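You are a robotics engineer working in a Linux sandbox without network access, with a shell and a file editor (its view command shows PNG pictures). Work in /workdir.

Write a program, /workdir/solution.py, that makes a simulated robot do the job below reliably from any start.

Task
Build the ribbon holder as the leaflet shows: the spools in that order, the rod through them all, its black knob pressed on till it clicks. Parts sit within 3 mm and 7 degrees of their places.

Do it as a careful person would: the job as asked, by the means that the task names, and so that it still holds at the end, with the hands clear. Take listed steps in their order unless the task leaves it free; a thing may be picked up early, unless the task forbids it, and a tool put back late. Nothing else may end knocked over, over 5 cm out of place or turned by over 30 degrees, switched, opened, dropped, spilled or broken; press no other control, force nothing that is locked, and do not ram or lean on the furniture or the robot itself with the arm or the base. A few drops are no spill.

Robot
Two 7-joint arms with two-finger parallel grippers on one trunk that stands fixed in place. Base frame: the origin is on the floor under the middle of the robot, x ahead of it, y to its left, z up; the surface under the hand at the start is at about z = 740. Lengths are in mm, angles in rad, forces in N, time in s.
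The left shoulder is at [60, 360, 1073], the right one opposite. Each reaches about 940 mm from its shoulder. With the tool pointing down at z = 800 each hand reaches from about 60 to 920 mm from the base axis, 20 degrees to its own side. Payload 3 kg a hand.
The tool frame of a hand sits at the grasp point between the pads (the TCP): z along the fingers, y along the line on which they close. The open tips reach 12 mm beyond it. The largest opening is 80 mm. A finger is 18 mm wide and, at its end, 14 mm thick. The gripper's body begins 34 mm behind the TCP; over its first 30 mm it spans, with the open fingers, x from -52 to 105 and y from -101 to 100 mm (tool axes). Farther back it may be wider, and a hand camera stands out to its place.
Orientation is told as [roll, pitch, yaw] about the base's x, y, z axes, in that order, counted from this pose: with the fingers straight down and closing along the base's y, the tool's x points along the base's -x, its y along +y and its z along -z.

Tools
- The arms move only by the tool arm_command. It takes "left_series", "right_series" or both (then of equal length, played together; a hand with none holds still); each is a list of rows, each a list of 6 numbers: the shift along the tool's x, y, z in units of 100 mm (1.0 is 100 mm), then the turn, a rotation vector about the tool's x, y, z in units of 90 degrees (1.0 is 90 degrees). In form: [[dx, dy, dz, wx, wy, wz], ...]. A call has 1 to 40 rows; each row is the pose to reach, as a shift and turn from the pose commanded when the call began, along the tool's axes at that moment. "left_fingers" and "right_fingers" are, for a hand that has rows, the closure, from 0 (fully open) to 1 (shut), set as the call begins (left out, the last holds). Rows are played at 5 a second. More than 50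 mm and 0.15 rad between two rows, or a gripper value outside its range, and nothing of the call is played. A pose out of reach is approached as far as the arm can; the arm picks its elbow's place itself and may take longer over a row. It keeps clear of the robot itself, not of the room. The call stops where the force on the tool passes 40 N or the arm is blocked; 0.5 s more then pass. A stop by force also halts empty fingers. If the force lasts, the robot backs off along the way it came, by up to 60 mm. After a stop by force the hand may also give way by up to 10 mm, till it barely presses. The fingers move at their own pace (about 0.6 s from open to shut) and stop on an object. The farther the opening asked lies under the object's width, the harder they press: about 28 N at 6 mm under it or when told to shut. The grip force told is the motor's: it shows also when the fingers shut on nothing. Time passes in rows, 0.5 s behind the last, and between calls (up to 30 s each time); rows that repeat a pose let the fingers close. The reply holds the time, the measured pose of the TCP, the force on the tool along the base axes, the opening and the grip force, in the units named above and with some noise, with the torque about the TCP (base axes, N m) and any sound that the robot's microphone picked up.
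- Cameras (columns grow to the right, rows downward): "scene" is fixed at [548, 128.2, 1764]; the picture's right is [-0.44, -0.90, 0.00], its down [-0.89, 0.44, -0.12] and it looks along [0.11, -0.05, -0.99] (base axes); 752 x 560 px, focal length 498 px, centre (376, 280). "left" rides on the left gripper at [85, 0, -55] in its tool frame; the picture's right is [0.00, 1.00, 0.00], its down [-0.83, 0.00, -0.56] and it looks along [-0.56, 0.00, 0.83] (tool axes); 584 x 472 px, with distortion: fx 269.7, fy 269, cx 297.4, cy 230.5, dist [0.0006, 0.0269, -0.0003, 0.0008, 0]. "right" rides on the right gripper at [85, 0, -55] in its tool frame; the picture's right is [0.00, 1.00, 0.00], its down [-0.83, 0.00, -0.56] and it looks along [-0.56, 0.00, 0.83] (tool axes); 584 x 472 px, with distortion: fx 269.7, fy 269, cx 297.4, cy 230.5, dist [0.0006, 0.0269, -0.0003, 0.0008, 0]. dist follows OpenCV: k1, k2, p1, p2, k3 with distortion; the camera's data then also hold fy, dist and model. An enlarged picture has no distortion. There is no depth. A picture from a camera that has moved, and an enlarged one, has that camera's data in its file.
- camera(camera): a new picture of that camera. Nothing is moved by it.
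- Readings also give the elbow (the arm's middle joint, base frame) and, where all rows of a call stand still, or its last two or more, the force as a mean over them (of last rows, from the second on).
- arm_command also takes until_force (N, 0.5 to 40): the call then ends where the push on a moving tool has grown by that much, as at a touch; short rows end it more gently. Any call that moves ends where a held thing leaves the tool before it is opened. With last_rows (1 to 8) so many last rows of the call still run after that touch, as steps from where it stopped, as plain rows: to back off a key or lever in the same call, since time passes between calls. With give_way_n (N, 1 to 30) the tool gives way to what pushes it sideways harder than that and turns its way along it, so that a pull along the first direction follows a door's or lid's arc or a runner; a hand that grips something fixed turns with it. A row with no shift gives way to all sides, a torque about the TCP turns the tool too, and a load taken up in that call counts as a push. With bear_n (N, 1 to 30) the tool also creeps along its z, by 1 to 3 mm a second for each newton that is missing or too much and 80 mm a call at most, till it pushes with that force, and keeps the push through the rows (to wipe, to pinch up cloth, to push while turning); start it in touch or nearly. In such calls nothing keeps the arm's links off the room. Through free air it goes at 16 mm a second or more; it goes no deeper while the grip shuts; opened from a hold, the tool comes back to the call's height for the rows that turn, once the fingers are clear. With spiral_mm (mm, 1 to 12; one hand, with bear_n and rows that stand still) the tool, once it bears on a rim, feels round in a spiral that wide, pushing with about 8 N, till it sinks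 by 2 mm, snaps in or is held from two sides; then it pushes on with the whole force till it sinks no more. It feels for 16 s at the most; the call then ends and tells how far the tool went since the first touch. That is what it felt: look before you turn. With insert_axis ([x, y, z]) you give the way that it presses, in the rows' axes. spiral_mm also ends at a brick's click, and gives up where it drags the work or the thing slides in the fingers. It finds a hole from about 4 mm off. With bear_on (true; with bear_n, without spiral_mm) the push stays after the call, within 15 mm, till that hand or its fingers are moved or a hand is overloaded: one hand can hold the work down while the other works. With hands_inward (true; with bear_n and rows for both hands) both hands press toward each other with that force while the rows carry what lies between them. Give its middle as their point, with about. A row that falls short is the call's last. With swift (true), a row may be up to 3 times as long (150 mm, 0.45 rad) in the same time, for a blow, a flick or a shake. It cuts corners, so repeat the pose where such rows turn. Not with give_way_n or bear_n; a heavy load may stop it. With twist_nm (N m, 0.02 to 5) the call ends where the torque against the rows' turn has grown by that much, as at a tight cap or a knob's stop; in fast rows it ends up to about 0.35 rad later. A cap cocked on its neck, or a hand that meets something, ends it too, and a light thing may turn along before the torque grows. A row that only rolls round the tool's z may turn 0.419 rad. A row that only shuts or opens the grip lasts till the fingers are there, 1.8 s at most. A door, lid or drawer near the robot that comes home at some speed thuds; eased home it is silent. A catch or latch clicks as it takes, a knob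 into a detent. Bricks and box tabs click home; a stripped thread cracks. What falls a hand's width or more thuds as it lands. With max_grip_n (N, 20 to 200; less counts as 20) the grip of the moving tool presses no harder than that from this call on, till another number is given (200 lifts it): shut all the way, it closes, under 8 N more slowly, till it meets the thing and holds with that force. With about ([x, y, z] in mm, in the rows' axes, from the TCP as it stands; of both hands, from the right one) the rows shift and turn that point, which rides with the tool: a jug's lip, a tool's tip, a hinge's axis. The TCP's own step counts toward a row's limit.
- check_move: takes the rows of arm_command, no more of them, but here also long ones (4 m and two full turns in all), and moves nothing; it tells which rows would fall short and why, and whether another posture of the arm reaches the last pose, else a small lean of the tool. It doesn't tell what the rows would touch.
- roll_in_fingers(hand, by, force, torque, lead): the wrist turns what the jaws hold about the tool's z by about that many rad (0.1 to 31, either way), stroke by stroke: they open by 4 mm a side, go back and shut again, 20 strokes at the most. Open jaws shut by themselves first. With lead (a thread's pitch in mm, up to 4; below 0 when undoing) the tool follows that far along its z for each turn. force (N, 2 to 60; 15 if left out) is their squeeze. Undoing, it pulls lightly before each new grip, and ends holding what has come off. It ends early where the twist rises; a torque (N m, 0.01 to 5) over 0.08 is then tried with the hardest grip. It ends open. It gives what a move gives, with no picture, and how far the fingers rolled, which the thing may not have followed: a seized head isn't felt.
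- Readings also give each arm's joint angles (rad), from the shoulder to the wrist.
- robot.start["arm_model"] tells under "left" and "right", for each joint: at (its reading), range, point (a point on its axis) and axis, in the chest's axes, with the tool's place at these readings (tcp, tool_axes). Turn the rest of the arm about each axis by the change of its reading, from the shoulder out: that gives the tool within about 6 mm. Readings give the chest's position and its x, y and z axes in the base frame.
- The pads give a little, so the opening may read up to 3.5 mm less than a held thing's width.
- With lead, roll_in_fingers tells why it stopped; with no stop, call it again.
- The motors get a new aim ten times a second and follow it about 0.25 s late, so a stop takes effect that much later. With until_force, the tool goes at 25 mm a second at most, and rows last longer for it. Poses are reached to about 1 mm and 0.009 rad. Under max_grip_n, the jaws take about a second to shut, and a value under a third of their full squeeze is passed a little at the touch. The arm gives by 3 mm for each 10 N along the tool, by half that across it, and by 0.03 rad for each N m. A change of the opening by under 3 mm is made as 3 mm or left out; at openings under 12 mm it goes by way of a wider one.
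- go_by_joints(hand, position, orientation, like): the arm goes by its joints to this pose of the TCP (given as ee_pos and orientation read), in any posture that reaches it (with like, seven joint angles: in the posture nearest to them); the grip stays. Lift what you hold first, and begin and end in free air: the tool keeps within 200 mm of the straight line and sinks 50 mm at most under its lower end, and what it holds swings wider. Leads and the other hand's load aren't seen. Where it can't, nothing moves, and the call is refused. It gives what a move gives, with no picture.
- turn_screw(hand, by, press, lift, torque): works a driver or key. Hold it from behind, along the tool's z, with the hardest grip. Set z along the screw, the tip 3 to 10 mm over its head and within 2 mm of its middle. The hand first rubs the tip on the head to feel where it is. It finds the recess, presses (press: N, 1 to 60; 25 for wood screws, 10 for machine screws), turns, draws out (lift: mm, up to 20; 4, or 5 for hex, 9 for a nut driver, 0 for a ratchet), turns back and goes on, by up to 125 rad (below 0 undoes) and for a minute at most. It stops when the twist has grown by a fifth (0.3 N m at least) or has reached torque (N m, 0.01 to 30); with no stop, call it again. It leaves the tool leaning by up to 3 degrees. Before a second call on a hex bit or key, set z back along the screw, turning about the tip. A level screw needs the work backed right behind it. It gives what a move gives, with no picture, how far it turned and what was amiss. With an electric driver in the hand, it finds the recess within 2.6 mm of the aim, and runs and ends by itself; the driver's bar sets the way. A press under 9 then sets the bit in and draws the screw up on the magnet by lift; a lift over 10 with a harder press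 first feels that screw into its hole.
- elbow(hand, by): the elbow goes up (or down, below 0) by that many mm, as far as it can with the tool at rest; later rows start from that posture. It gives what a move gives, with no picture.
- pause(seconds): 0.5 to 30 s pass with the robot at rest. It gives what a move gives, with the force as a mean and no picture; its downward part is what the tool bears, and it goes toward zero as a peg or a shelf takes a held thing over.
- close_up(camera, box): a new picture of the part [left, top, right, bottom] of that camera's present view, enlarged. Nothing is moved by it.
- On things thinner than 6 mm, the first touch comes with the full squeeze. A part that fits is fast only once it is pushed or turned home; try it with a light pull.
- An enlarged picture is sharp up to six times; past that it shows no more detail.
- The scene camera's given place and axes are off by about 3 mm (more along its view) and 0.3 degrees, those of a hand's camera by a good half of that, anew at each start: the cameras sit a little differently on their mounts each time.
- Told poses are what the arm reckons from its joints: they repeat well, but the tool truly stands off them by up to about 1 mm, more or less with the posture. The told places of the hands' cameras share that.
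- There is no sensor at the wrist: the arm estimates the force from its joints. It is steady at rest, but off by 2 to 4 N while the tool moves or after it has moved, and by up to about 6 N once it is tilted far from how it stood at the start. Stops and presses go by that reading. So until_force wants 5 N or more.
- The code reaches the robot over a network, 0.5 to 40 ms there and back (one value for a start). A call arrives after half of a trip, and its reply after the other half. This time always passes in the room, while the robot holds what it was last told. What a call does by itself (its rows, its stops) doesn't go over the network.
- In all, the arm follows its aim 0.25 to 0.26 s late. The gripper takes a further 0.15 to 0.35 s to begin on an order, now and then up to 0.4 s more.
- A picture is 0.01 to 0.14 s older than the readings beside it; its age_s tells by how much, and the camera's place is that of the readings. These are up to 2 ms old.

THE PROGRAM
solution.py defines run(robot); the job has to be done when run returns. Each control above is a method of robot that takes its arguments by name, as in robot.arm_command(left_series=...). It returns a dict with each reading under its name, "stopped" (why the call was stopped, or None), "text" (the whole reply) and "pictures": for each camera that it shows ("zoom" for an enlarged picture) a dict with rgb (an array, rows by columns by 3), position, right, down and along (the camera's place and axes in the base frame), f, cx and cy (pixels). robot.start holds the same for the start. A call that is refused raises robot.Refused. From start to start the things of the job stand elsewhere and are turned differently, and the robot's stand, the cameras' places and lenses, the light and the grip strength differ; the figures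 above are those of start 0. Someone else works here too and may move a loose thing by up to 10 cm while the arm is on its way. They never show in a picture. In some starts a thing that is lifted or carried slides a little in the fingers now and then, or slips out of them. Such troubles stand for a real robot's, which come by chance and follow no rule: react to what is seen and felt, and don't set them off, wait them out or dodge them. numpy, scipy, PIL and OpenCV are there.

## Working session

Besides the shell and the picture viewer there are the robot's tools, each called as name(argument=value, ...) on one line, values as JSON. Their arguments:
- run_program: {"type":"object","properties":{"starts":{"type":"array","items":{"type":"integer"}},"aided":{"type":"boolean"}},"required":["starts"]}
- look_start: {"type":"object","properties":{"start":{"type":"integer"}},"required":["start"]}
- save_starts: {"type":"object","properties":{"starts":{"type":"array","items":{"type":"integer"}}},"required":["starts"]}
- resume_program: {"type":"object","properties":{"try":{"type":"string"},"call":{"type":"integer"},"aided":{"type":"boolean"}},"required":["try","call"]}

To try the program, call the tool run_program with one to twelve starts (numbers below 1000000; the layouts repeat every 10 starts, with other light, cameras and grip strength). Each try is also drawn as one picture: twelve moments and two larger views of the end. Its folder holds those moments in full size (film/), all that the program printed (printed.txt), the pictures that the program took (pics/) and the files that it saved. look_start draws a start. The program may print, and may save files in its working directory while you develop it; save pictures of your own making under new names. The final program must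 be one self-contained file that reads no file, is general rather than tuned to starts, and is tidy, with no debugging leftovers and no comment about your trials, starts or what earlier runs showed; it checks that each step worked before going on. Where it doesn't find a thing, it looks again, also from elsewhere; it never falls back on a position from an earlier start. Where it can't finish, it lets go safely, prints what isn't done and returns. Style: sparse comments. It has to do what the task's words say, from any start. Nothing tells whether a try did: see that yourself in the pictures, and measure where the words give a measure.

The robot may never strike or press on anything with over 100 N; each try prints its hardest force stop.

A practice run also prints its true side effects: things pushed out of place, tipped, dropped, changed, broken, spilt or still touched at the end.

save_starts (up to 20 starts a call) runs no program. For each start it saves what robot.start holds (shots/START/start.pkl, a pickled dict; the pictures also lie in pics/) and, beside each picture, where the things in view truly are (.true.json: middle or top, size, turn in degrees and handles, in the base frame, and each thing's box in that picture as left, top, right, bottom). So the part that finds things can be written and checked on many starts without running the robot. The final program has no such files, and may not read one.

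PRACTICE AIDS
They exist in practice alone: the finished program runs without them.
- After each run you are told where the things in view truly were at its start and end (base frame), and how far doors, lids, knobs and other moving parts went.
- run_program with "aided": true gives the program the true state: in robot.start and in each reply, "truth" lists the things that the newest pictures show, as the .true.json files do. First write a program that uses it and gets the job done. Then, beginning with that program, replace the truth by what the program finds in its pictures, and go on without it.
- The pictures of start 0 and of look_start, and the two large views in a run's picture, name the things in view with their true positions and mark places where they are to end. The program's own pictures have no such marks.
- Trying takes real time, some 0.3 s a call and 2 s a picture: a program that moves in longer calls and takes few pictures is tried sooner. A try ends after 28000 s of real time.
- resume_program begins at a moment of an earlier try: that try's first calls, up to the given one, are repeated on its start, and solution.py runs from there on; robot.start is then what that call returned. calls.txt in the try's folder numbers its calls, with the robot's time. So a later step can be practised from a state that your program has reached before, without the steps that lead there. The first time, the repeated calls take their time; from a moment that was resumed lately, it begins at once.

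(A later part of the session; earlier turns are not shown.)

```bash
cd /workdir; cat dev/src/25_search.py dev/src/30_arm.py dev/src/35_bench.py
```

```text
# ---------------------------------------------------------------- the table from above

CELL = 2.0
PLANE = np.stack(np.meshgrid(np.arange(400, 1240, CELL), np.arange(-880, 800, CELL), [TABLE + 10], indexing="ij"),
                 -1)[:, :, 0]
LYING = turn(Y, -90)
# how a part can rest, and the headings to try for that
RESTS = {"base": [(shift(), range(0, 180, 4))],
         "parts board": [(shift(), range(0, 180, 4))],
         "reel board": [(shift(), range(0, 90, 5))],
         "panel": [(shift(), range(0, 360, 10)), (turn(X, 90), range(0, 360, 10)), (LYING, range(0, 180, 15))],
         "rail": [(shift(), range(0, 180, 4)), (turn(X, 90), range(0, 180, 3))],
         "rod": [(LYING, range(0, 360, 2))],
         "knob": [(shift(), [0]), (LYING, range(0, 360, 30))],
         **{colour: [(LYING, range(0, 180, 12)), (shift(), [0])] for colour in SPOOL_COLOURS}}


def cells(points):
    index = np.rint((points[..., :2] - PLANE[0, 0, :2]) / CELL).astype(int)
    return np.clip(index[..., 0], 0, PLANE.shape[0] - 1), np.clip(index[..., 1], 0, PLANE.shape[1] - 1)


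def disc(radius):
    return cv2.getStructuringElement(cv2.MORPH_ELLIPSE, (2 * int(radius / CELL) + 1,) * 2)


def raised(heights, things):
    """The height map with these (shape, pose) pairs on it."""
    heights = heights.copy()
    for shape, T in things:
        i, j = cells(apply(T, shape.corners()))
        area = np.s_[max(i.min() - 1, 0):i.max() + 2, max(j.min() - 1, 0):j.max() + 2]
        eyes = PLANE[area].reshape(-1, 3) + 500 * Z
        drop = shape.hit(apply(inv(T), eyes), np.tile(-T[2, :3], (len(eyes), 1)))
        heights[area] = np.maximum(heights[area], (eyes[:, 2] - drop).reshape(heights[area].shape))
    return heights


def underside(shape, T):
    """Points on the lower face of a shape."""
    corners = apply(T, shape.corners())
    lo, hi = corners.min(0), corners.max(0)
    eyes = np.stack(np.meshgrid(np.arange(lo[0], hi[0], 3.0), np.arange(lo[1], hi[1], 3.0), [lo[2] - 5]), -1)
    eyes = eyes.reshape(-1, 3)
    rise = shape.hit(apply(inv(T), eyes), np.tile(T[2, :3], (len(eyes), 1)))
    return np.vstack([corners, eyes[np.isfinite(rise)] + rise[np.isfinite(rise), None] * Z])


def rested(shape, T, heights, lean=0.25):
    """The pose in which a shape comes to rest from T on these heights."""
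    P = underside(shape, T)
    middle = apply(T, shape.corners()).mean(0)
    rise = np.column_stack([np.ones(len(P)), P[:, 1] - middle[1], middle[0] - P[:, 0]])
    dz, ax, ay = optimize.linprog([1, 0, 0], -rise, P[:, 2] - heights[cells(P)],
                                  bounds=[(None, None), (-lean, lean), (-lean, lean)]).x
    return shift(*middle + dz * Z) @ turn((ax, ay, 0), np.degrees(1)) @ shift(*-middle) @ T


def silhouette(shape, T, eye, corner=PLANE[0, 0], size=PLANE.shape[:2]):
    """The cells of the plane that a shape covers for this eye."""
    mask = np.zeros(size, np.uint8)
    for hull in shape.hulls():
        P = apply(T, hull)
        P = eye + (P - eye) * ((corner[2] - eye[2]) / np.minimum(P[:, 2:] - eye[2], -1))
        outline = cv2.convexHull(np.rint((P - corner)[:, 1::-1] / CELL * 16).astype(np.int32))
        cv2.fillConvexPoly(mask, outline, 1, shift=4)
    return mask


def seen_cells(view):
    coarse = PLANE[2::4, 2::4]
    return view.sees(coarse.reshape(-1, 3)).reshape(coarse.shape[:2]).repeat(4, 0).repeat(4, 1)


def guesses(view, kind, heights, allowed):
    """Rough poses of a part, from where its colour fills its outline and stays out of the rim round it."""
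    shape = SHAPES[kind]
    evidence = np.clip((view.sample(PLANE, view.chance(*shape.colours)) - 0.3) / 0.3, 0, 1) * allowed
    middle = (shape.corners().min(0) + shape.corners().max(0)) / 2
    half = int(norm(shape.corners() - middle).max() / CELL) + 8
    least = 0.25 * min(silhouette(shape, shift(800, 0, TABLE) @ rest, np.array([800, 0, 2000])).sum()
                       for rest, _ in RESTS[kind])
    blobs = ndimage.label(cv2.dilate((evidence > 0.5).astype(np.uint8), disc(4)))[0]
    padded = np.pad(evidence, 2 * half)
    found = []
    for k, area in enumerate(ndimage.find_objects(blobs)):
        if evidence[area][blobs[area] == k + 1].sum() < least:
            continue
        centre = PLANE[area].mean((0, 1))
        crop = padded[area[0].start + half:area[0].stop + 3 * half, area[1].start + half:area[1].stop + 3 * half]
        for rest, headings in RESTS[kind]:
            for yaw in headings:
                T = shift(*centre) @ turn(Z, yaw) @ rest @ shift(*-middle)
                T[2, 3] += min(np.median(heights[area]), TABLE + 22) - apply(T, shape.corners())[:, 2].min()
                mask = silhouette(shape, T, view.eye, centre - half * CELL * (X + Y), (2 * half + 1,) * 2)
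                rim = cv2.dilate(mask, disc(6)) - mask
                pattern = (mask / mask.sum() - 1.2 * rim / rim.sum()).astype(np.float32)
                score = cv2.matchTemplate(crop, pattern, cv2.TM_CCORR)
                at = np.unravel_index(score.argmax(), score.shape)
                found.append((score.max(), shift(*PLANE[area][at] - centre) @ T))
    best = []
    for score, T in sorted(found, key=lambda f: -f[0]):
        if score > 0.2 and len(best) < 6 and not any(gap(T, U)[0] < 15 and gap(T, U)[1] < 25 for _, U in best):
            best.append((score, T))
    return best


def morph(mask, operation, radius):
    return cv2.morphologyEx(mask.astype(np.uint8), operation, disc(radius)) > 0


def large(mask, area):
    blobs, count = ndimage.label(mask)
    return (ndimage.sum(mask, blobs, range(count + 1)) * CELL ** 2 > area)[blobs]


def read_table(view):
    """The cells of the table's top, those where it lies bare, and the heights of other people's things on it."""
    seen = seen_cells(view)
    F = view.colour(view.sample(PLANE, view.smooth(1.0)))
    bare = morph((misfit(F, "table") < 1.4) & seen, cv2.MORPH_OPEN, 4)
    top = np.zeros_like(bare)
    top[ndimage.find_objects(large(morph(bare, cv2.MORPH_OPEN, 12), 30000).astype(int))[0]] = True
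    wooden = view.sample(PLANE, view.chance("wood", "board", "rod")) > 0.5
    other = morph(top & seen & ~bare & ~wooden, cv2.MORPH_OPEN, 4)
    core = morph(large(morph(ndimage.binary_fill_holes(other), cv2.MORPH_OPEN, 34), 9000), cv2.MORPH_CLOSE, 30) & ~bare
    clutter = ndimage.binary_dilation(core, iterations=22, mask=core | other)
    white = view.sample(PLANE, view.chance("white"))
    heights = np.full(top.shape, TABLE, np.float32)
    blobs, count = ndimage.label(clutter)
    for blob in (blobs == k + 1 for k in range(count)):
        heap = np.minimum(25 + 1.5 * CELL * ndimage.distance_transform_edt(blob), 85)
        heights[blob] += 300 if white[blob].mean() > 0.25 else heap[blob]
    return top, bare & top, heights


# ---------------------------------------------------------------- the robot

UPPER_ARM, FOREARM, ELBOW_SET, WRIST_SET, HAND = 316.0, 384.0, 82.5, 88.0, 207.0


def spin(axis, radians):
    return Rotation.from_rotvec(np.multiply.outer(radians, axis)).as_matrix()


class Arm:
    def __init__(self, rig, side):
        self.rig, self.side = rig, side
        self.outward = 1 if side == "left" else -1
        model = rig.reply["arm_model"][side]
        self.signs = np.where(np.arange(7) % 2, 1, -self.outward)
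        self.limits = np.sort(np.array(model["range"]) * self.signs[:, None], 1)
        self.shoulder = np.array(rig.reply["chest position"]) + model["point"][0]
        self.home = shift(390, 430 * self.outward, 1000) @ tool()
        self.mount, self.white = MOUNT, None
        self.load = None

    def read(self, name):
        return np.array(self.rig.reply[f"{self.side}_{name}"], float)

    @property
    def T(self):
        return pose(self.read("ee_pos"), Rotation.from_euler("xyz", self.read("orientation")).as_matrix() @ DOWN)

    @property
    def joints(self):
        return self.read("joint angles") * self.signs

    @property
    def opening(self):
        return float(self.read("gripper_width"))

    def blockers(self):
        """The hand and the links, as far as they hide things from cameras."""
        T, q = self.T, self.joints[6]
        wrist = apply(T, (WRIST_SET * np.cos(q), -WRIST_SET * np.sin(q), -HAND))
        out = [(hand_shape(self.opening), T)]
        for a, b in ((self.shoulder, self.read("elbow")), (self.read("elbow"), wrist)):
            link = Shape()
            link.drums.append((75, -60, norm(b - a) + 50))
            out.append((link, aligned(shift(*a), Z, b - a)))
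        return out

    def postures(self, poses):
        """For each tool pose: the most comfortable joint angles and their cost (inf: out of reach)."""
        lo, hi = self.limits.T.copy()
        lo[5] = 0.0
        q7 = np.arange(lo[6] + 0.12, hi[6] - 0.1, 0.035)
        x, y, z, p = (poses[:, :3, k] for k in range(4))
        x6 = x[:, None] * np.cos(q7)[:, None] - y[:, None] * np.sin(q7)[:, None]
        y6 = np.cross(z[:, None], x6)
        d = (p - HAND * z - self.shoulder)[:, None] + WRIST_SET * x6
        a, b = np.hypot(UPPER_ARM, ELBOW_SET), np.hypot(FOREARM, ELBOW_SET)
        q4 = np.arctan(ELBOW_SET / UPPER_ARM) + np.arctan(ELBOW_SET / FOREARM) + np.arccos(
            np.clip((norm(d) ** 2 - a * a - b * b) / (2 * a * b), -1, 1))
        ex = ELBOW_SET * (np.cos(q4) - 1) - UPPER_ARM * np.sin(q4)
        sin5 = -np.sum(d * y6, -1) / ex
        i, j = np.nonzero((norm(d) < a + b - 4) & (np.abs(sin5) < 1))
        cost, joints = np.full(len(poses), np.inf), np.zeros((len(poses), 7))
        if not len(i):
            return cost, joints
        q5 = np.arcsin(sin5[i, j])
        q5, i, j = np.r_[q5, np.sign(q5) * np.pi - q5], np.r_[i, i], np.r_[j, j]
        d, x6, y6, z, q4, ex = d[i, j], x6[i, j], y6[i, j], z[i], q4[i, j], ex[i, j]
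        ez = ELBOW_SET * np.sin(q4) + UPPER_ARM * np.cos(q4) + FOREARM
        q6 = (np.arctan2(ex * np.cos(q5), ez) - np.arctan2(np.sum(d * x6, -1), np.sum(d * z, -1))) % (2 * np.pi)
        R = np.stack([x6, y6, z], -1) @ spin(Y, -q6) @ spin(Z, -q5) @ spin(Y, -q4)
        way = np.sign(-R[:, 2, 0] + 1e-9)
        q = np.stack([np.arctan2(way * R[:, 1, 2], way * R[:, 0, 2]), way * np.arccos(np.clip(R[:, 2, 2], -1, 1)),
                      np.arctan2(way * R[:, 2, 1], -way * R[:, 2, 0]), q4, q5, q6, q7[j]], -1)
        level = unit(np.cross(Z, d))
        swing = -self.outward * np.degrees(np.arctan2(np.sum(R[:, :, 1] * np.cross(unit(d), level), -1),
                                                      np.sum(R[:, :, 1] * level, -1)))
        room = np.minimum(q - lo, hi - q)
        each = (np.sum((np.maximum(0.5 - room, 0) / 0.25) ** 2, -1) + ((swing - 5) / 35) ** 2
                + (np.maximum(norm(d) - 680, 0) / 22) ** 2 + (q5 / 2.5) ** 2)
        each[(room.min(-1) < 0.1) | (swing < -50) | (swing > 65)] = np.inf
        order = np.argsort(-each)
        cost[i[order]], joints[i[order]] = each[order], q[order]
        return cost, joints

    def rows(self, path):
        local = inv(self.T) @ np.array(path)
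        turns, last = rotvec(local), np.zeros(3)
        for k, v in enumerate(turns):
            last = turns[k] = min((v + n * 2 * np.pi * unit(v) for n in (0, -1, 1)), key=lambda w: norm(w - last))
        return np.hstack([local[:, :3, 3] / 100, turns / (np.pi / 2)]).tolist()

    def reaches(self, path):
        reply = self.rig.robot.check_move(**{f"{self.side}_series": self.rows(path)})
        return not any("fall short" in key for key in reply)

    def command(self, path, opening=None, **options):
        options[f"{self.side}_series"] = self.rows(path)
        if opening is not None:
            options[f"{self.side}_fingers"] = float(np.clip(1 - opening / 80, 0, 1))
        return self.rig.call("arm_command", **options)

    def steps(self, waypoints, pace):
        path, last = [], self.T
        for T in waypoints:
            distance, turned = gap(last, T)
            n = int(max(1, np.ceil(distance / pace), np.ceil(turned / 7.5)))
            path += [between(last, T, (k + 1) / n) for k in range(n)]
            last = T
        return path

    def move(self, *waypoints, opening=None, pace=35.0):
        """Through free air; any stop or shortfall is trouble."""
        path = self.steps(waypoints, pace)
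        while path:
            count = len(path) if len(path) <= 40 else 30
            turned = np.cumsum([gap(a, b)[1] for a, b in zip([self.T] + path, path[:count])])
            count = int(np.sum(turned < 165))
            reply = self.command(path[:count], opening)
            if reply["stopped"] or gap(self.T, path[count - 1])[0] > 8:
                raise Trouble(f"the {self.side} arm stopped on its way: {reply['stopped']}")
            path, opening = path[count:], None

    def settle(self, T):
        """Moves to T, and takes out what the arm leaves over."""
        for _ in range(3):
            distance, turned = gap(self.T, T)
            if distance < 0.3 and turned < 0.15:
                break
            self.move(T, pace=20)

    def feel(self, T, force=8.0, pace=5.0):
        """Goes straight toward T until it meets something."""
        path = self.steps([T], max(pace, gap(self.T, T)[0] / 39))
        return self.command(path, until_force=force)

    def grip(self, opening):
        self.command([self.T], opening)

    def swing(self, T, joints):
        angles = Rotation.from_matrix(T[:3, :3] @ DOWN).as_euler("xyz")
        try:
            reply = self.rig.call("go_by_joints", hand=self.side, position=T[:3, 3].tolist(),
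                                  orientation=angles.tolist(), like=(joints * self.signs).tolist())
        except self.rig.robot.Refused as why:
            raise Trouble(f"the {self.side} arm cannot change its posture: {why}")
        if reply["stopped"]:
            raise Trouble(f"the {self.side} arm stopped on its way: {reply['stopped']}")


class Rig:
    """The two arms and the three cameras."""

    def __init__(self, robot):
        self.robot, self.reply = robot, dict(robot.start)
        self.left, self.right = self.arms = [Arm(self, "left"), Arm(self, "right")]
        self.lenses = dict(robot.start["pictures"])
        self.scene_T, self.scene_white = camera_pose(self.lenses["scene"]), None

    def call(self, name, **arguments):
        reply = getattr(self.robot, name)(**arguments)
        self.reply.update(reply)
        return reply

    def other(self, arm):
        return self.left if arm is self.right else self.right

    def view(self, arm=None, points=None):
        """A picture from an arm's camera, or the scene's; enlarged on `points` if given."""
        camera = arm.side if arm else "scene"
        T, white = (arm.T @ arm.mount, arm.white) if arm else (self.scene_T, self.scene_white)
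        blockers = self.left.blockers() + self.right.blockers()
        if points is None:
            return View(self.call("camera", camera=camera)["pictures"][camera], T, white, blockers)
        size = np.array(self.lenses[camera]["rgb"].shape[1::-1])
        uv = np.clip(View(self.lenses[camera], T, white).project(points), 0, size)
        half = size / 2 * np.clip(np.max(np.ptp(uv, axis=0) / size), 1 / 6, 1)
        middle = np.clip((uv.min(0) + uv.max(0)) / 2, half, size - half)
        box = np.round(np.r_[middle - half, middle + half]).astype(int).tolist()
        return View(self.call("close_up", camera=camera, box=box)["pictures"]["zoom"], T, white, blockers)


# ---------------------------------------------------------------- what lies where

CRADLES = Shape().solid((-8, -8, 19), (1, 8, 30)).solid((-8, -8, 163), (1, 8, 174))


class Part:
    def __init__(self, name, kind, place=None):
        self.name, self.kind, self.shape = name, kind, SHAPES[kind]
        self.place = place
        self.T, self.built = None, False


class Bench:
    """The parts, the boards and all else on the table."""

    def __init__(self, rig):
        self.rig = rig
        self.base = Part("base", "base")
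        self.panels = [Part(f"{which} panel", "panel") for which in ("first", "second")]
        self.spools = [Part(f"{colour} spool", colour) for colour in SPOOL_COLOURS]
        self.rod = Part("rod", "rod", shift(98.5, 0, AXIS) @ LYING)
        self.knob = Part("knob", "knob", shift(-100.5, 0, AXIS) @ LYING)
        self.rail = Part("top rail", "rail", shift(0, 0, 83))
        self.boards = [Part(kind, kind) for kind in ("parts board", "reel board")]
        self.parts = [self.base, *self.panels, *self.spools, self.rod, self.knob, self.rail]
        self.top = self.clutter = self.ground = None

    def things(self, *without):
        held = [arm.load.part for arm in self.rig.arms if arm.load]
        return [(p.shape, p.T) for p in self.parts if p.T is not None and p not in held and p not in without]

    def heights(self, *without):
        return raised(self.ground, self.things(*without))

    def mounted(self):
        return [p for p in self.parts if p.built and p.place is not None]

    def set_base(self, T):
        self.base.T = T
        for part in self.mounted():
            part.T = T @ part.place

    def map_table(self, view):
        self.top, _, self.clutter = read_table(view)
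        self.ground = self.clutter

    def survey(self, view):
        """Finds the boards, then the parts; gives those that it misses."""
        self.map_table(view)
        for board in self.boards:
            if self.find(board, view):
                self.ground = raised(self.ground, [(board.shape, board.T)])
        order = [self.base, self.rail, *self.panels, *self.spools, self.rod, self.knob]
        missing = [part for part in order if not self.find(part, view)]
        if self.rod.T is not None:
            flat = aligned(self.rod.T, Z, self.rod.T[:3, 2] * (X + Y))
            self.ground = raised(self.ground, [(CRADLES, aligned(flat, X, Z))])
        return missing

    def rest(self, part, T):
        """T at the height and slant that the things under the part give it."""
        heights = self.clutter if part in self.boards else self.heights(part)
        if part.kind in ("panel", "rail"):
            return rested(part.shape, T, ndimage.grey_erosion(heights, 2))
        middle = apply(T, part.shape.corners()).mean(0)
        level = np.median(heights[cells(apply(T, 0.5 * part.shape.corners()))])
        if part.kind == "base" or part in self.boards:
            level = TABLE
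        elif part in self.spools and abs(T[2, 2]) < 0.5 and abs(level - TABLE - 15) < 3:
            level -= 9
        elif part is self.rod:
            if abs(self.clutter[cells(middle)] - TABLE) > 1 or abs(level - TABLE - 8) > 3:
                return rested(part.shape, T, ndimage.grey_erosion(heights, 2))
            level = TABLE + 13
        return shift(z=level - apply(T, part.shape.corners())[:, 2].min()) @ T

    def measure(self, part, view, prior, reach=8.0):
        """Fits a part that lies loose; gives its pose and how well the picture bears that out."""
        others = [] if part in self.boards else self.things(part)
        near = view.eye[2] < 1400

        def borne_out(T, share):
            return T, share * min(1.0, filled(view, part.shape, T, others) / 0.6)

        T = prior
        for span in (reach, 4.0):
            T = self.rest(part, T)
            slant = 3.0 if near and np.abs(T[2, :3]).max() < 0.9995 else 0.2
            T, share = fit(alone(part.shape), T, [view], np.array([8, 8, 1.0, slant, slant, 10]), others, span)
        best = borne_out(T if near else self.rest(part, T), share)
        if best[1] < 0.8 and part not in self.boards:
            for start in (T, prior):
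                T, share = borne_out(*fit(alone(part.shape), start, [view],
                                          np.array([8, 8, 12 if near else 2, 15, 15, 15]), others, reach))
                best = max(best, (T, share - 0.1), key=lambda b: b[1])
        return best

    def find(self, part, view, arm=None):
        """Searches a whole picture for a part, and looks closely at what may be it."""
        allowed = self.top & seen_cells(view) & ~morph(self.clutter > TABLE, cv2.MORPH_DILATE, 4)
        for other in self.boards + self.parts:
            alike = other.shape.colours[0] == part.shape.colours[0] or (part is self.rod and other is self.rail)
            if alike and other is not part and other.T is not None:
                allowed &= silhouette(other.shape, other.T, view.eye) == 0
        heights = self.clutter if part in self.boards else self.heights(part)
        rough = [T for _, T in guesses(view, part.kind, heights, allowed)]
        best, near = (0.5, None), 0.6 * np.ptp(part.shape.corners(), axis=0).max()
        for _ in range(3):
            if not rough or best[0] > 0.65:
                break
            middles = np.array([apply(T, part.shape.corners()).mean(0) for T in rough])
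            here = norm(middles - middles[0]) < near
            corners = np.vstack([apply(T, part.shape.corners()) for T, h in zip(rough, here) if h])
            close = self.rig.view(arm, np.vstack([corners - 10, corners + 10]))
            for k, T in enumerate(T for T, h in zip(rough, here) if h):
                T, share = self.measure(part, close, T)
                if part is self.base:
                    T = ruler_in_front(close, T)
                best = max(best, (share - 0.02 * k, T), key=lambda b: b[0])
            rough = [T for T, h in zip(rough, here) if not h]
        part.T = best[1]
        return part.T is not None


def filled(view, shape, T, others):
    """The share of a part's own colour just inside its outline."""
    P, N, outer = shape.contour(apply(inv(T), view.eye))
    P = apply(T, (P - 2.5 * N)[outer])
    P = P[view.sees(P, others)]
    if len(P) < 8:
        return 0.0
    F = view.colour(view.sample(P[None], view.smooth(1.0)))[0]
    return float(np.mean(np.min([misfit(F, name) for name in shape.colours], 0) < 6))


def ruler_in_front(view, T):
    strip = np.linspace((-90, -39, 11), (90, -39, 11), 40)[None]
    return max((T, T @ turn(Z, 180)), key=lambda U: view.sample(apply(U, strip), view.chance("yellow")).mean())
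```

```bash
cd /workdir; cat dev/src/40_plan.py dev/src/45_site.py
```

```text
# ---------------------------------------------------------------- planning

def lattice(lo, hi, step):
    """Points on the faces of a box."""
    P = np.stack(np.meshgrid(*(np.linspace(a, b, int(np.ceil((b - a) / step)) + 1) for a, b in zip(lo, hi))), -1)
    return P[np.any((P == lo) | (P == hi), -1)]


def finger_points(closed, opening):
    P = np.vstack([lattice((-9, closed / 2, -6), (9, opening / 2 + 14.5, 12), 7),
                   lattice((-10, opening / 2 + 14, -15), (10, opening / 2 + 21, -8), 10),
                   lattice((-11, opening / 2 + 14, -34), (11, opening / 2 + 26, -19), 11)])
    return np.vstack([P, P * (1, -1, 1)])


def body_points():
    palm = lattice((-20, -102, -104), (20, 102, -34), 12)
    palm = palm[palm[:, 2] > -104]
    palm[:, 0] *= 1 + (-34 - palm[:, 2]) / 120 * (np.abs(palm[:, 1]) < 60)
    camera = apply(MOUNT, lattice((-14, -14, -25), (14, 14, 1), 14))
    around = np.stack([np.cos(np.arange(20) * np.pi / 10), np.sin(np.arange(20) * np.pi / 10), np.zeros(20)], -1)
    wrist = [around * r + z * Z for r, z in ((46, -110), (48, -135), (50, -160), (62, -207), (62, -260))]
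    return np.vstack([palm, lattice((-52, -16, -81), (-28, 16, -45), 12), lattice((30, -13, -66), (76, 13, -62), 13),
                      camera, *wrist])


BODY = body_points()


class Space:
    """Tells how far a hand stays above a height map."""

    def __init__(self, heights):
        self.tight = cv2.dilate(heights, np.ones((3, 3), np.uint8))
        self.wide = cv2.dilate(heights, disc(10))

    def above(self, poses, points):
        P = apply(poses, points)
        at = cells(P)
        return (P[..., 2] - self.tight[at]).min(-1), (P[..., 2] - self.wide[at]).min(-1)

    def judge(self, poses, closed, opening):
        """How far each tool pose has to rise to be clear, and the cost of its closeness to things."""
        fingers, fingers_wide = self.above(poses, finger_points(closed, opening))
        body, body_wide = self.above(poses, BODY)
        rise = np.maximum(np.maximum(1.8 - fingers, 4 - body), 0)
        return rise, np.clip((14 - body_wide - rise) / 10, 0, 2) ** 2 + np.clip(-(fingers_wide + rise) / 5, 0, 0.7)


class Hold:
    """A pair of faces (or a drum's axis) to grip: the frame's y is the closing line, its origin the pads' aim."""

    def __init__(self, frame, width, face, cost=0.0, spare=14.0):
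        self.frame, self.width, self.cost, self.opening = frame, width, cost, width + spare
        self.face = np.vstack([lattice(lo, hi, 2) for lo, hi in face])
        self.full = 7.5 if np.ptp(self.face[:, :2]) == 0 else 32.0

    def bearing(self, grasps):
        """How much of the pads bears on the part, from 0 to 1."""
        P = apply(inv(grasps), self.face)
        inside = np.minimum(9 - np.abs(P[..., 0]), 9 - np.abs(P[..., 2] - 3))
        return np.minimum(np.clip(inside / 3, 0, 1).sum(-1) / self.full, 1)


HOLDS = {
    "base": [Hold(shift(x, 0, 11.5) @ turn(Z, 90), 35, [((x, -18, -3), (x, 18, 11))], abs(x) / 15, 8)
             for x in (0, -PITCH, PITCH)],
    "panel": [Hold(shift(x), 48, [((-46, 0, -6), (34, 0, 6))], abs(x - 14) / 25) for x in (22, 14, 2, -14, -32)]
    + [Hold(shift(x), 48, [((-46, 0, -6), (34, 0, 6))], 1.5, 6) for x in (22, 2, -32)]
    + [Hold(shift(x, y) @ turn(X, 90), 12, [((-46, -24, 0), (34, 24, 0))], 1) for x in (20, 0) for y in (-12, 12)],
    "rail": [Hold(shift(x), 34, [((-100, 0, -6), (100, 0, 6))], abs(x) / 12) for x in (0, -20, 20, -40, 40)],
    "rod": [Hold(shift(z=z), 22, [((0, 0, -5), (0, 0, 9))]) for z in (1, -2)],
    "knob": [Hold(shift(z=z), 22, [((0, 0, -10), (0, 0, 7))]) for z in (2, 4, 6)],
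    **{colour: [Hold(shift(), 50, [((0, 0, -11), (0, 0, 11))])] for colour in SPOOL_COLOURS}}
SWEEP = np.array([turn(Y, a) @ turn(Z, side) @ shift(z=-back)
                  for a in range(0, 360, 4) for side in (0, 180) for back in (3, 5.5)])
FLIPS = {"base": [], "rod": [], "knob": [], "panel": [X], "rail": [Z]}
STEEPEST = np.cos(np.radians(66))
RELEASE = 8.0


def spins(kind, T, rolls=(0,)):
    """The poses of a round part that look like T and have their y level, or rolled by these angles."""
    if SHAPES[kind].boxes:
        return [T]
    if abs(T[2, 2]) > 0.9:
        return [T @ turn(Z, a) for a in range(0, 180, 15)]
    level = np.degrees(np.arctan2(T[2, 1], T[2, 0]))
    return [T @ turn(Z, level + roll) for roll in rolls]


def likenesses(kind, T):
    flipped = [T] + [T @ turn(axis, 180) for axis in FLIPS.get(kind, [X])]
    halves = [shift()] if SHAPES[kind].boxes else [shift(), turn(Z, 180)]
    return np.array([V @ half for U in flipped for V in spins(kind, U) for half in halves])


def tilt_of(T):
    return np.degrees(np.arctan2(T[..., 2, 0], -T[..., 2, 2]))


class Task:
    """Where a part is to go: the arms that may take it, its goals, the shifts it passes, and a cost by tool tilt."""

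    def __init__(self, arms, goals, ways=((0, 0, 0),), tilts=(-90, 90), strictness=0.1):
        self.arms, self.goals, self.ways = arms, goals, [shift(*way) for way in ways]
        self.tilts, self.strictness = tilts, strictness

    def taste(self, poses):
        tilt = tilt_of(poses)
        return self.strictness * np.abs(tilt - np.clip(tilt, *self.tilts))


class Grip:
    """A way to hold a part: `grasp` is the tool's pose in the part's frame."""

    def __init__(self, arm, part, hold, grasp, source, goal=None, cost=0.0):
        self.arm, self.part, self.hold, self.grasp = arm, part, hold, grasp
        self.source, self.goal, self.cost = source, goal, cost


def grasps(part, T, space):
    """For each hold: the part's poses, the grasps on them that are clear of all else, and their costs."""
    for hold in HOLDS[part.kind]:
        poses = np.array(spins(part.kind, T, (0, -15, 15, -30, 30)))
        sources, tools = np.repeat(poses, len(SWEEP), 0), (poses[:, None] @ hold.frame @ SWEEP).reshape(-1, 4, 4)
        keep = (-tools[:, 2, 2] > STEEPEST) & (np.abs(tools[:, 2, 1]) < 0.55)
        if not keep.any():
            continue
        sources, tools = sources[keep], tools[keep]
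        rise, cost = space.judge(tools, hold.width, hold.opening)
        tools[:, 2, 3] += rise
        found = inv(sources) @ tools
        bearing = hold.bearing(found)
        keep = (bearing > 0.3) & (rise < 15)
        cost += hold.cost + 6 * (1 - bearing) ** 2 + 2 * (1 + tools[:, 2, 2]) + 4 * np.abs(tools[:, 2, 1])
        if keep.any():
            yield hold, sources[keep], found[keep], cost[keep]


def transfers(arms, part, T, task, here, there):
    """Grips that take a part from T to one of the task's goals, the best first."""
    goals = np.concatenate([likenesses(part.kind, goal) for goal in task.goals])
    out, best = [], 40.0
    for hold, sources, found, floor in grasps(part, T, here):
        ends = goals[:, None] @ found
        floor = floor + 2 * (1 + ends[..., 2, 2]) + task.taste(ends)
        g, f = np.nonzero((-ends[..., 2, 2] > STEEPEST) & (floor < best))
        order = np.argsort(floor[g, f])
        for chunk in np.split(order, np.arange(150, len(order), 150)):
            if not len(chunk) or floor[g[chunk[0]], f[chunk[0]]] > best + 1:
                break
            cost = floor[g[chunk], f[chunk]]
            stations = np.array([way @ ends[g[chunk], f[chunk]] for way in task.ways])
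            for poses in stations:
                rise, close = there.judge(poses, hold.width, hold.width + RELEASE)
                cost = cost + np.where(rise > 0.01, np.inf, close / len(stations))
            clear = np.isfinite(cost)
            for arm in arms if clear.any() else []:
                picks = sources[f[chunk[clear]]] @ found[f[chunk[clear]]]
                (first, q), *later = (arm.postures(poses) for poses in [picks, *stations[:, clear]])
                total = cost[clear] + first + np.mean([c for c, _ in later], 0) + gap_angles(arm.T, picks) / 150
                total += np.abs(q[:, 6] - later[0][1][:, 6]) ** 2 / 12
                out += [Grip(arm, part, hold, found[f[k]], sources[f[k]], goals[g[k]], c)
                        for k, c in zip(chunk[clear], total) if c < 40]
                best = min(best, total.min())
    return sorted(out, key=lambda grip: grip.cost)


def gap_angles(T, poses):
    return np.degrees(norm(rotvec(poses @ inv(T))))


def routes(arm, start, end, space, points):
    """Ways over the things from one pose to another: turning either way round, as it goes or at one of the ends."""
    short = wrap(heading(end[:3, 1]) - heading(start[:3, 1]))
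    out = []
    for yaw in (short, short - 360 * np.sign(short))[:1 + (abs(short) > 30)]:
        rest = pose(end[:3, 3], turn(Z, -yaw) @ end)
        distance, tilted = gap(start, rest)
        turns = int(max(abs(yaw), tilted) / 30) + 1
        together = np.linspace(0, 1, turns + 1)
        orders = [np.c_[together, together], np.c_[np.r_[0, together * 0 + 1], np.r_[0, together]],
                  np.c_[np.r_[together * 0, 1], np.r_[together, 1]]]
        for k, order in enumerate(orders[:1 + 2 * (turns > 1)]):
            path = np.array([pose(between(start, end, s)[:3, 3], turn(Z, yaw * t) @ between(start, rest, t))
                             for s, t in order])
            fine = np.array([between(a, b, t) for a, b in zip(path, path[1:])
                             for t in np.linspace(0, 1, int(gap(a, b)[0] / 15) + 5)])
            path[:, 2, 3] = np.max(fine[:, 2, 3] + np.maximum(16 - space.above(fine, points)[1], 0))
            costs, joints = arm.postures(path)
            wrist = arm.joints[6] if gap(arm.T, start)[0] < 1 else joints[0, 6]
            wound = abs(joints[-1, 6] - wrist + np.radians(yaw)) > np.pi
            cost = np.minimum(costs[1:], 30).max() + abs(yaw) / 60 + 2 * (k > 0) + 12 * wound
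            if path[0, 2, 3] < TABLE + 330:
                out.append((cost, list(path) + [end]))
    return [path for _, path in sorted(out, key=lambda route: route[0])[:4]]


# ---------------------------------------------------------------- room on the table

def elbow_room(bench, heights):
    """For each cell: how far the flat, open surface reaches round it."""
    flat = cv2.dilate(heights, disc(2)) == cv2.erode(heights, disc(2))
    usable = (bench.ground == heights) & (heights < TABLE + 9) & ndimage.binary_erosion(bench.top, iterations=10)
    return CELL * ndimage.distance_transform_edt(flat & usable)


def footprint(part):
    """Points on the box round a part, in its own frame."""
    corners = part.shape.corners()
    return lattice(corners.min(0), corners.max(0), 16)


def sites(bench):
    """Places for the base at which the right hand can work at the rod's end and the left at the knob's."""
    left, right = bench.rig.arms
    poses = np.array([bench.base.T] + [shift(x, y, TABLE + 11) @ turn(Z, yaw) for x in range(600, 780, 10)
                                       for y in range(-300, 310, 10) for yaw in range(-120, -50, 10)])
    outline = footprint(bench.base)
    room = np.where(bench.ground == TABLE, elbow_room(bench, bench.ground), 0)[cells(apply(poses, outline))].min(-1)
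    cost = np.maximum(20 - room, 0) / 10 + np.abs(wrap(heading(poses[:, :3, 0]) + 90)) / 30
    cost[0] -= 1
    poses, cost = poses[room > 7], cost[room > 7]
    for part in bench.parts[1:]:
        if part.T is not None:
            near = clearance(poses, bench.base, part)
            cost += np.where(near < 10, 4 if part in bench.panels + [bench.knob] else 12, np.clip(2 - near / 25, 0, 2))
    space = Space(raised(bench.ground, [(bench.rail.shape, bench.rail.T)]))
    for arm, T, width in ((left, shift(-108, 0, AXIS + 1) @ tool(180, 60), 22),
                          (left, shift(-130, 0, AXIS + 1) @ tool(180, 60), 22),
                          (left, shift(58, 0, AXIS + 2) @ tool(180, 12), 50),
                          (right, shift(115, 0, AXIS + 3) @ tool(180, -24), 22),
                          (right, shift(220, 0, AXIS + 3) @ tool(180, -24), 22),
                          (right, shift(325, 0, AXIS + 3) @ tool(180, -24), 22)):
        rise, close = space.judge(poses @ T, width, width + RELEASE)
        cost += np.minimum(arm.postures(poses @ T)[0], 99) / 2 + close + 2 * rise
    order = np.argsort(cost)
    return poses[order], cost[order]


def clearance(poses, base, part):
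    """How far a part lies from the base, with the base at each of these poses."""
    P = apply(inv(poses) @ part.T, footprint(part))
    return norm(np.maximum(np.abs(P[..., :2]) - base.shape.corners().max(0)[:2], 0)).min(-1)


def spots(bench, part, arms, site):
    """Free places to set a part down, handy for these arms and clear of the base's site."""
    heights = raised(bench.heights(part), [(bench.base.shape, site)])
    room = elbow_room(bench, heights)
    lane = np.abs(apply(inv(site), PLANE.reshape(-1, 3))[:, 1]).reshape(room.shape) < 70
    rest, headings = RESTS[part.kind][0]
    radius = np.sort(np.ptp(part.shape.corners(), axis=0))[1] / 2
    reach = np.min([norm(PLANE[..., :2] - arm.shoulder[:2]) for arm in arms], 0)
    cost = (np.maximum(radius + 60 - room, 0) / 15 + np.maximum(reach - 640, 0) / 40 + 1.5 * lane
            + norm(PLANE[..., :2] - part.T[:2, 3]) / 400 + np.maximum(600 - PLANE[..., 0], 0) / 20)
    cost[(room < radius + 14) | (reach > 800)] = np.inf
    middle = (part.shape.corners().min(0) + part.shape.corners().max(0)) / 2
    for _ in range(7):
        at = np.unravel_index(cost.argmin(), cost.shape)
        if np.isinf(cost[at]):
            return
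        for yaw in range(0, headings[-1] + 1, 30):
            T = shift(*PLANE[at]) @ turn(Z, yaw) @ rest @ shift(*-middle)
            T[2, 3] += heights[at] - apply(T, part.shape.corners())[:, 2].min()
            if room[cells(apply(T, footprint(part)))].min() > 8:
                yield cost[at], T
        cost[norm(PLANE[..., :2] - PLANE[at][:2]) < 55] = np.inf


def slides(bench, part):
    """Ways to draw a part to a better place under the shut fingertips: (arm, first pose, last pose), best first."""
    heights = bench.heights(part)
    space, under = Space(raised(heights, [(part.shape, part.T)])), underside(part.shape, part.T)
    middle = apply(part.T, part.shape.corners()).mean(0)
    step = cv2.dilate(heights, disc(6))
    room = CELL * ndimage.distance_transform_edt(heights < under[:, 2].max() + 3)
    size = np.sort(np.ptp(part.shape.corners(), axis=0))[1] / 2
    inside, out = ndimage.binary_erosion(bench.top, iterations=8), []
    for arm in bench.rig.arms:
        away = unit((middle - arm.shoulder) * (X + Y))
        spots_on_top = [middle - away * size * k for k in (0, 0.3, 0.6)]
        starts = np.array([shift(*p[:2], TABLE) @ tool(heading(away) + 180 + yaw, tilt) @ shift(-9 * np.sign(tilt), 0, -12)
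                           for p in spots_on_top for tilt in (20, 30, 40, 48) for yaw in (-25, 0, 25)])
        starts[:, 2, 3] += 1.8 - space.above(starts, finger_points(0, 0))[0]
        cost = arm.postures(starts)[0] + space.judge(starts, 0, 0)[0] * 5 + np.repeat([0, 1, 3], 12)
        start = starts[cost.argmin()]
        for length in (30, 60, 90, 130) if cost.min() < 60 else ():
            for way in (turn(Z, a)[:3, 0] * length for a in range(0, 360, 15)):
                sweep = under + np.linspace(0.2, 1, 9)[:, None, None] * way
                blocked = np.mean(step[cells(sweep)] > np.maximum(under[:, 2] + 3, step[cells(under)].max()))
                end = shift(*way) @ start
                if blocked == 0 and inside[cells(sweep)].all():
                    far = max(norm((middle + way - arm.shoulder)[:2]) - 760, 0) / 10
                    tight = max(40 - room[cells(under + way)].min(), 0) / 8
                    out.append((cost.min() / 4 + far + tight + length / 100, arm, start, end))
    return [slide[1:] for slide in sorted(out, key=lambda slide: slide[0])]
```

```bash
cd /workdir; cat dev/src/50_handle.py
```

```text
# ---------------------------------------------------------------- handling

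HOVER = 70.0
FAIR = 7.0


class Handler:
    """Finds, takes, carries and sets down parts."""

    def __init__(self, rig, bench):
        self.rig, self.bench = rig, bench
        self.site = None

    def outline(self, grip):
        """Points on a hand and on what it holds."""
        points = [BODY, finger_points(0, 80)]
        if grip:
            points.append(apply(inv(grip.grasp), footprint(grip.part)))
        return np.vstack(points)

    def route(self, arm, T, onward=()):
        """A way to T from which the arm can also go on by one of the onward ways."""
        for way in routes(arm, arm.T, T, Space(self.bench.heights()), self.outline(arm.load)):
            if onward and arm.reaches(way + onward[0]):
                return way
            if arm.reaches(way) and (not onward or any(arm.reaches(way + rest) for rest in onward[1:])):
                return way
        return None

    def go(self, arm, T, opening=None, onward=()):
        way = self.route(arm, T, onward) or self.route(arm, T)
        if way is None:
            cost, joints = arm.postures(T[None])
            high = shift(z=max(0, TABLE + 240 - T[2, 3])) @ T
            arm.move(shift(z=max(0, TABLE + 240 - arm.T[2, 3])) @ arm.T)
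            arm.swing(high, joints[0] if np.isfinite(cost[0]) else arm.joints)
            way = [T]
        arm.move(*way, opening=opening)

    def park(self, *arms):
        for arm in arms:
            if gap(arm.T, arm.home)[0] > 20:
                self.go(arm, arm.home)

    def peer(self, arm, point, distance=230.0):
        """Points a hand's camera at a place from above; gives the picture."""
        poses = np.array([shift(*point) @ tool(yaw, tilt) @ MOUNT @ shift(z=-distance) @ inv(MOUNT)
                          for yaw in range(-90, 91, 30) for tilt in (-10, 5, 20, 34)])
        rise, _ = Space(self.bench.heights()).judge(shift(z=-30) @ poses, 0, 80)
        cost = arm.postures(poses)[0] + 9 * rise + np.abs(tilt_of(poses) - 25) / 30 + gap_angles(arm.T, poses) / 90
        if not cost.min() < 60:
            raise Trouble(f"the {arm.side} hand cannot look there")
        self.park(self.rig.other(arm))
        self.go(arm, poses[cost.argmin()])
        return self.rig.view(arm)

    def nearer(self, point):
        return min(self.rig.arms, key=lambda arm: norm(arm.shoulder - point))

    def search(self, part):
        """Looks for a part from above with the arms aside, then with the hands' cameras all over the table."""
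        last = part.T
        self.park(*self.rig.arms)
        if self.bench.find(part, self.rig.view()):
            return
        places = [(x, y, TABLE) for x in (660, 860) for y in (0, -260, 260, -520, 480)]
        for point in ([] if last is None else [last[:3, 3]]) + places:
            arm = self.nearer(point)
            try:
                if self.bench.find(part, self.peer(arm, point, 280), arm):
                    return
            except Trouble:
                continue
        raise Trouble(f"the {part.name} is nowhere to be seen")

    def look(self, arm, part, view=None):
        """Measures a loose part with a hand's camera."""
        view = view or self.rig.view(arm)
        T, share = self.bench.measure(part, view, part.T, 11)
        if share > 0.55:
            part.T = T
        else:
            last = part.T
            if not self.bench.find(part, view, arm):
                part.T = last
                self.search(part)
                return False
        return True

    def options(self, part, task, T=None):
        space = Space(self.bench.heights(part))
        return transfers(task.arms, part, part.T if T is None else T, task, space, space)

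    def carries(self, grip, task):
        """The ways from above a part, down to it, and with it to its goal."""
        pick, space = grip.source @ grip.grasp, Space(self.bench.heights(grip.part))
        stations = [way @ grip.goal @ grip.grasp for way in task.ways]
        return [[pick] + way + stations for way in routes(
            grip.arm, shift(z=HOVER) @ pick, shift(z=40) @ stations[0], space, self.outline(grip))[:3]]

    def choose(self, grips, task):
        """The best grip for which the arm needs no change of posture."""
        tried = []
        for grip in grips:
            pick = grip.source @ grip.grasp
            ends = np.array([pick, grip.goal @ grip.grasp])
            if len(tried) > 5 or grip.cost > grips[0].cost + 6:
                break
            if not any(arm is grip.arm and max(gap(a, b)[1] for a, b in zip(ends, old)) < 20 for arm, old in tried):
                tried.append((grip.arm, ends))
                self.park(self.rig.other(grip.arm))
                if self.route(grip.arm, shift(z=HOVER) @ pick, self.carries(grip, task)):
                    return grip
        return grips[0]

    def pick(self, part, task):
        """Takes a part for a task; gives the arm that holds it."""
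        arm, seen = None, False
        for _ in range(5):
            grips = self.options(part, task)
            if not grips:
                raise Trouble(f"there is no way to take the {part.name}")
            handy = [g for g in grips if g.arm is arm and gap(arm.T, g.source @ g.grasp)[1] < 15]
            if seen and handy and handy[0].cost < grips[0].cost + 3:
                grip = handy[0]
                break
            grip = self.choose(grips, task)
            arm = grip.arm
            self.park(self.rig.other(arm))
            self.go(arm, shift(z=HOVER) @ grip.source @ grip.grasp, grip.hold.opening, self.carries(grip, task))
            seen = self.look(arm, part)
        else:
            raise Trouble(f"the {part.name} is never where it is expected")
        T = grip.source @ grip.grasp
        arm.move(shift(z=HOVER - 25) @ T, opening=grip.hold.opening)
        arm.feel(T, 10)
        if gap(arm.T, T)[0] > 3:
            raise Trouble(f"the fingers met something above the {part.name}")
        grip.grasp = inv(grip.source) @ arm.T
        arm.grip(0)
        if not -4.5 < arm.opening - grip.hold.width < 2.5:
            arm.grip(grip.hold.opening)
            raise Trouble(f"the fingers did not close on the {part.name}")
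        grip.grasp = shift(*-grip.hold.frame[:3, 1] * (inv(grip.hold.frame) @ grip.grasp)[1, 3]) @ grip.grasp
        arm.load = grip
        arm.move(shift(z=20) @ arm.T, pace=10)
        return arm

    def feel_grip(self, arm):
        grip = arm.load
        if arm.opening < grip.hold.width - 6:
            grip.part.T, arm.load = arm.T @ inv(grip.grasp), None
            raise Trouble(f"the {grip.part.name} slipped out of the fingers")

    def see_grip(self, arm, view):
        """Measures how the held part sits in the fingers."""
        self.feel_grip(arm)
        grip, prior = arm.load, arm.T @ inv(arm.load.grasp)
        spread, best = np.array([4, 0.6, 4, 0.5, 5, 0.5]), (None, 0.0)
        for nudge in (shift(), shift(z=8), shift(x=8), shift(x=-8), turn(Y, 15), turn(Y, -15)):
            start = arm.T @ nudge @ inv(grip.grasp)
            best = max(best, fit(alone(grip.part.shape), start, [view], spread, self.bench.things(), 5.5,
                                 arm.T[:3, :3]), key=lambda f: f[1])
            if best[1] > 0.65:
                break
        if best[1] < 0.4:
            raise Trouble(f"the {grip.part.name} cannot be made out in the fingers")
        grip.grasp = inv(best[0]) @ arm.T

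    def let_go(self, arm):
        grip = arm.load
        grip.part.T = arm.T @ inv(grip.grasp)
        arm.grip(grip.hold.width + RELEASE)
        arm.load = None

    def set_down(self, arm):
        """Sets the held part down at its grip's goal, and looks where it came to lie."""
        grip = arm.load
        self.go(arm, shift(z=30) @ grip.goal @ grip.grasp)
        self.see_grip(arm, self.rig.view(arm))
        arm.move(shift(z=12) @ grip.goal @ grip.grasp)
        arm.feel(shift(z=-4) @ grip.goal @ grip.grasp, 7)
        self.feel_grip(arm)
        self.let_go(arm)
        arm.move(shift(z=HOVER) @ arm.T)
        self.look(arm, grip.part)

    def put_away(self, arm):
        """Sets the held part down at the nearest free place that suits the grip."""
        grip, space = arm.load, Space(self.bench.heights())
        places = [grip.source] + [T for _, T in spots(self.bench, grip.part, [arm], self.site)]
        goals = np.concatenate([likenesses(grip.part.kind, T) for T in places])
        tools = goals @ grip.grasp
        cost = (arm.postures(tools)[0] + 3 * space.judge(tools, grip.hold.width, grip.hold.width + RELEASE)[0]
                + 40 * (-tools[:, 2, 2] < STEEPEST) + gap_angles(arm.T, tools) / 90
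                + norm(tools[:, :3, 3] - arm.T[:3, 3]) / 200)
        grip.goal = goals[cost.argmin()]
        self.set_down(arm)

    def drag(self, part):
        """Draws a part that the fingers cannot get round to a better place."""
        for looked in (False, True):
            ways = slides(self.bench, part)
            if not ways:
                raise Trouble(f"the {part.name} can be neither taken nor drawn nearer")
            arm, start, end = ways[0]
            self.park(self.rig.other(arm))
            self.go(arm, shift(z=40 if looked else HOVER) @ start, 0 if looked else 60, [[start, end]])
            if not looked and not self.look(arm, part):
                return
        arm.feel(shift(z=-12) @ start, 6)
        way = end[:3, 3] - start[:3, 3]
        arm.command(arm.steps([shift(*way - 1.5 * Z) @ arm.T], 6))
        arm.move(shift(z=HOVER) @ arm.T)
        arm.grip(60)
        part.T = shift(*way) @ part.T
        self.look(arm, part)

    def restage(self, part, task=None, limit=np.inf):
        """Moves a loose part to a free place, from which it can be taken for its task at under this cost."""
        choices = []
        for cost, T in spots(self.bench, part, task.arms if task else self.rig.arms, self.site):
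            onward = [grip.cost for grip in self.options(part, task, T)[:1]] if task else [0]
            if onward and onward[0] < limit:
                choices.append((cost + onward[0], T))
        best = (np.inf, None)
        for cost, T in sorted(choices, key=lambda choice: choice[0])[:30]:
            if cost < best[0] - 1:
                step = Task(self.rig.arms, [T])
                best = min([best] + [(cost + g.cost, step) for g in self.options(part, step)[:1]], key=lambda b: b[0])
        if best[1]:
            self.set_down(self.pick(part, best[1]))
        return best[1] is not None

    def fetch(self, part, task):
        """Takes a part for a task, by way of other places where it lies badly for that."""
        for _ in range(4):
            cost = min([grip.cost for grip in self.options(part, task)[:1]] + [np.inf])
            if cost < FAIR or not (self.restage(part, task, cost - 3) or np.isinf(cost) and self.loosen(part)):
                break
        return self.pick(part, task)

    def loosen(self, part):
        self.drag(part)
        return True
```

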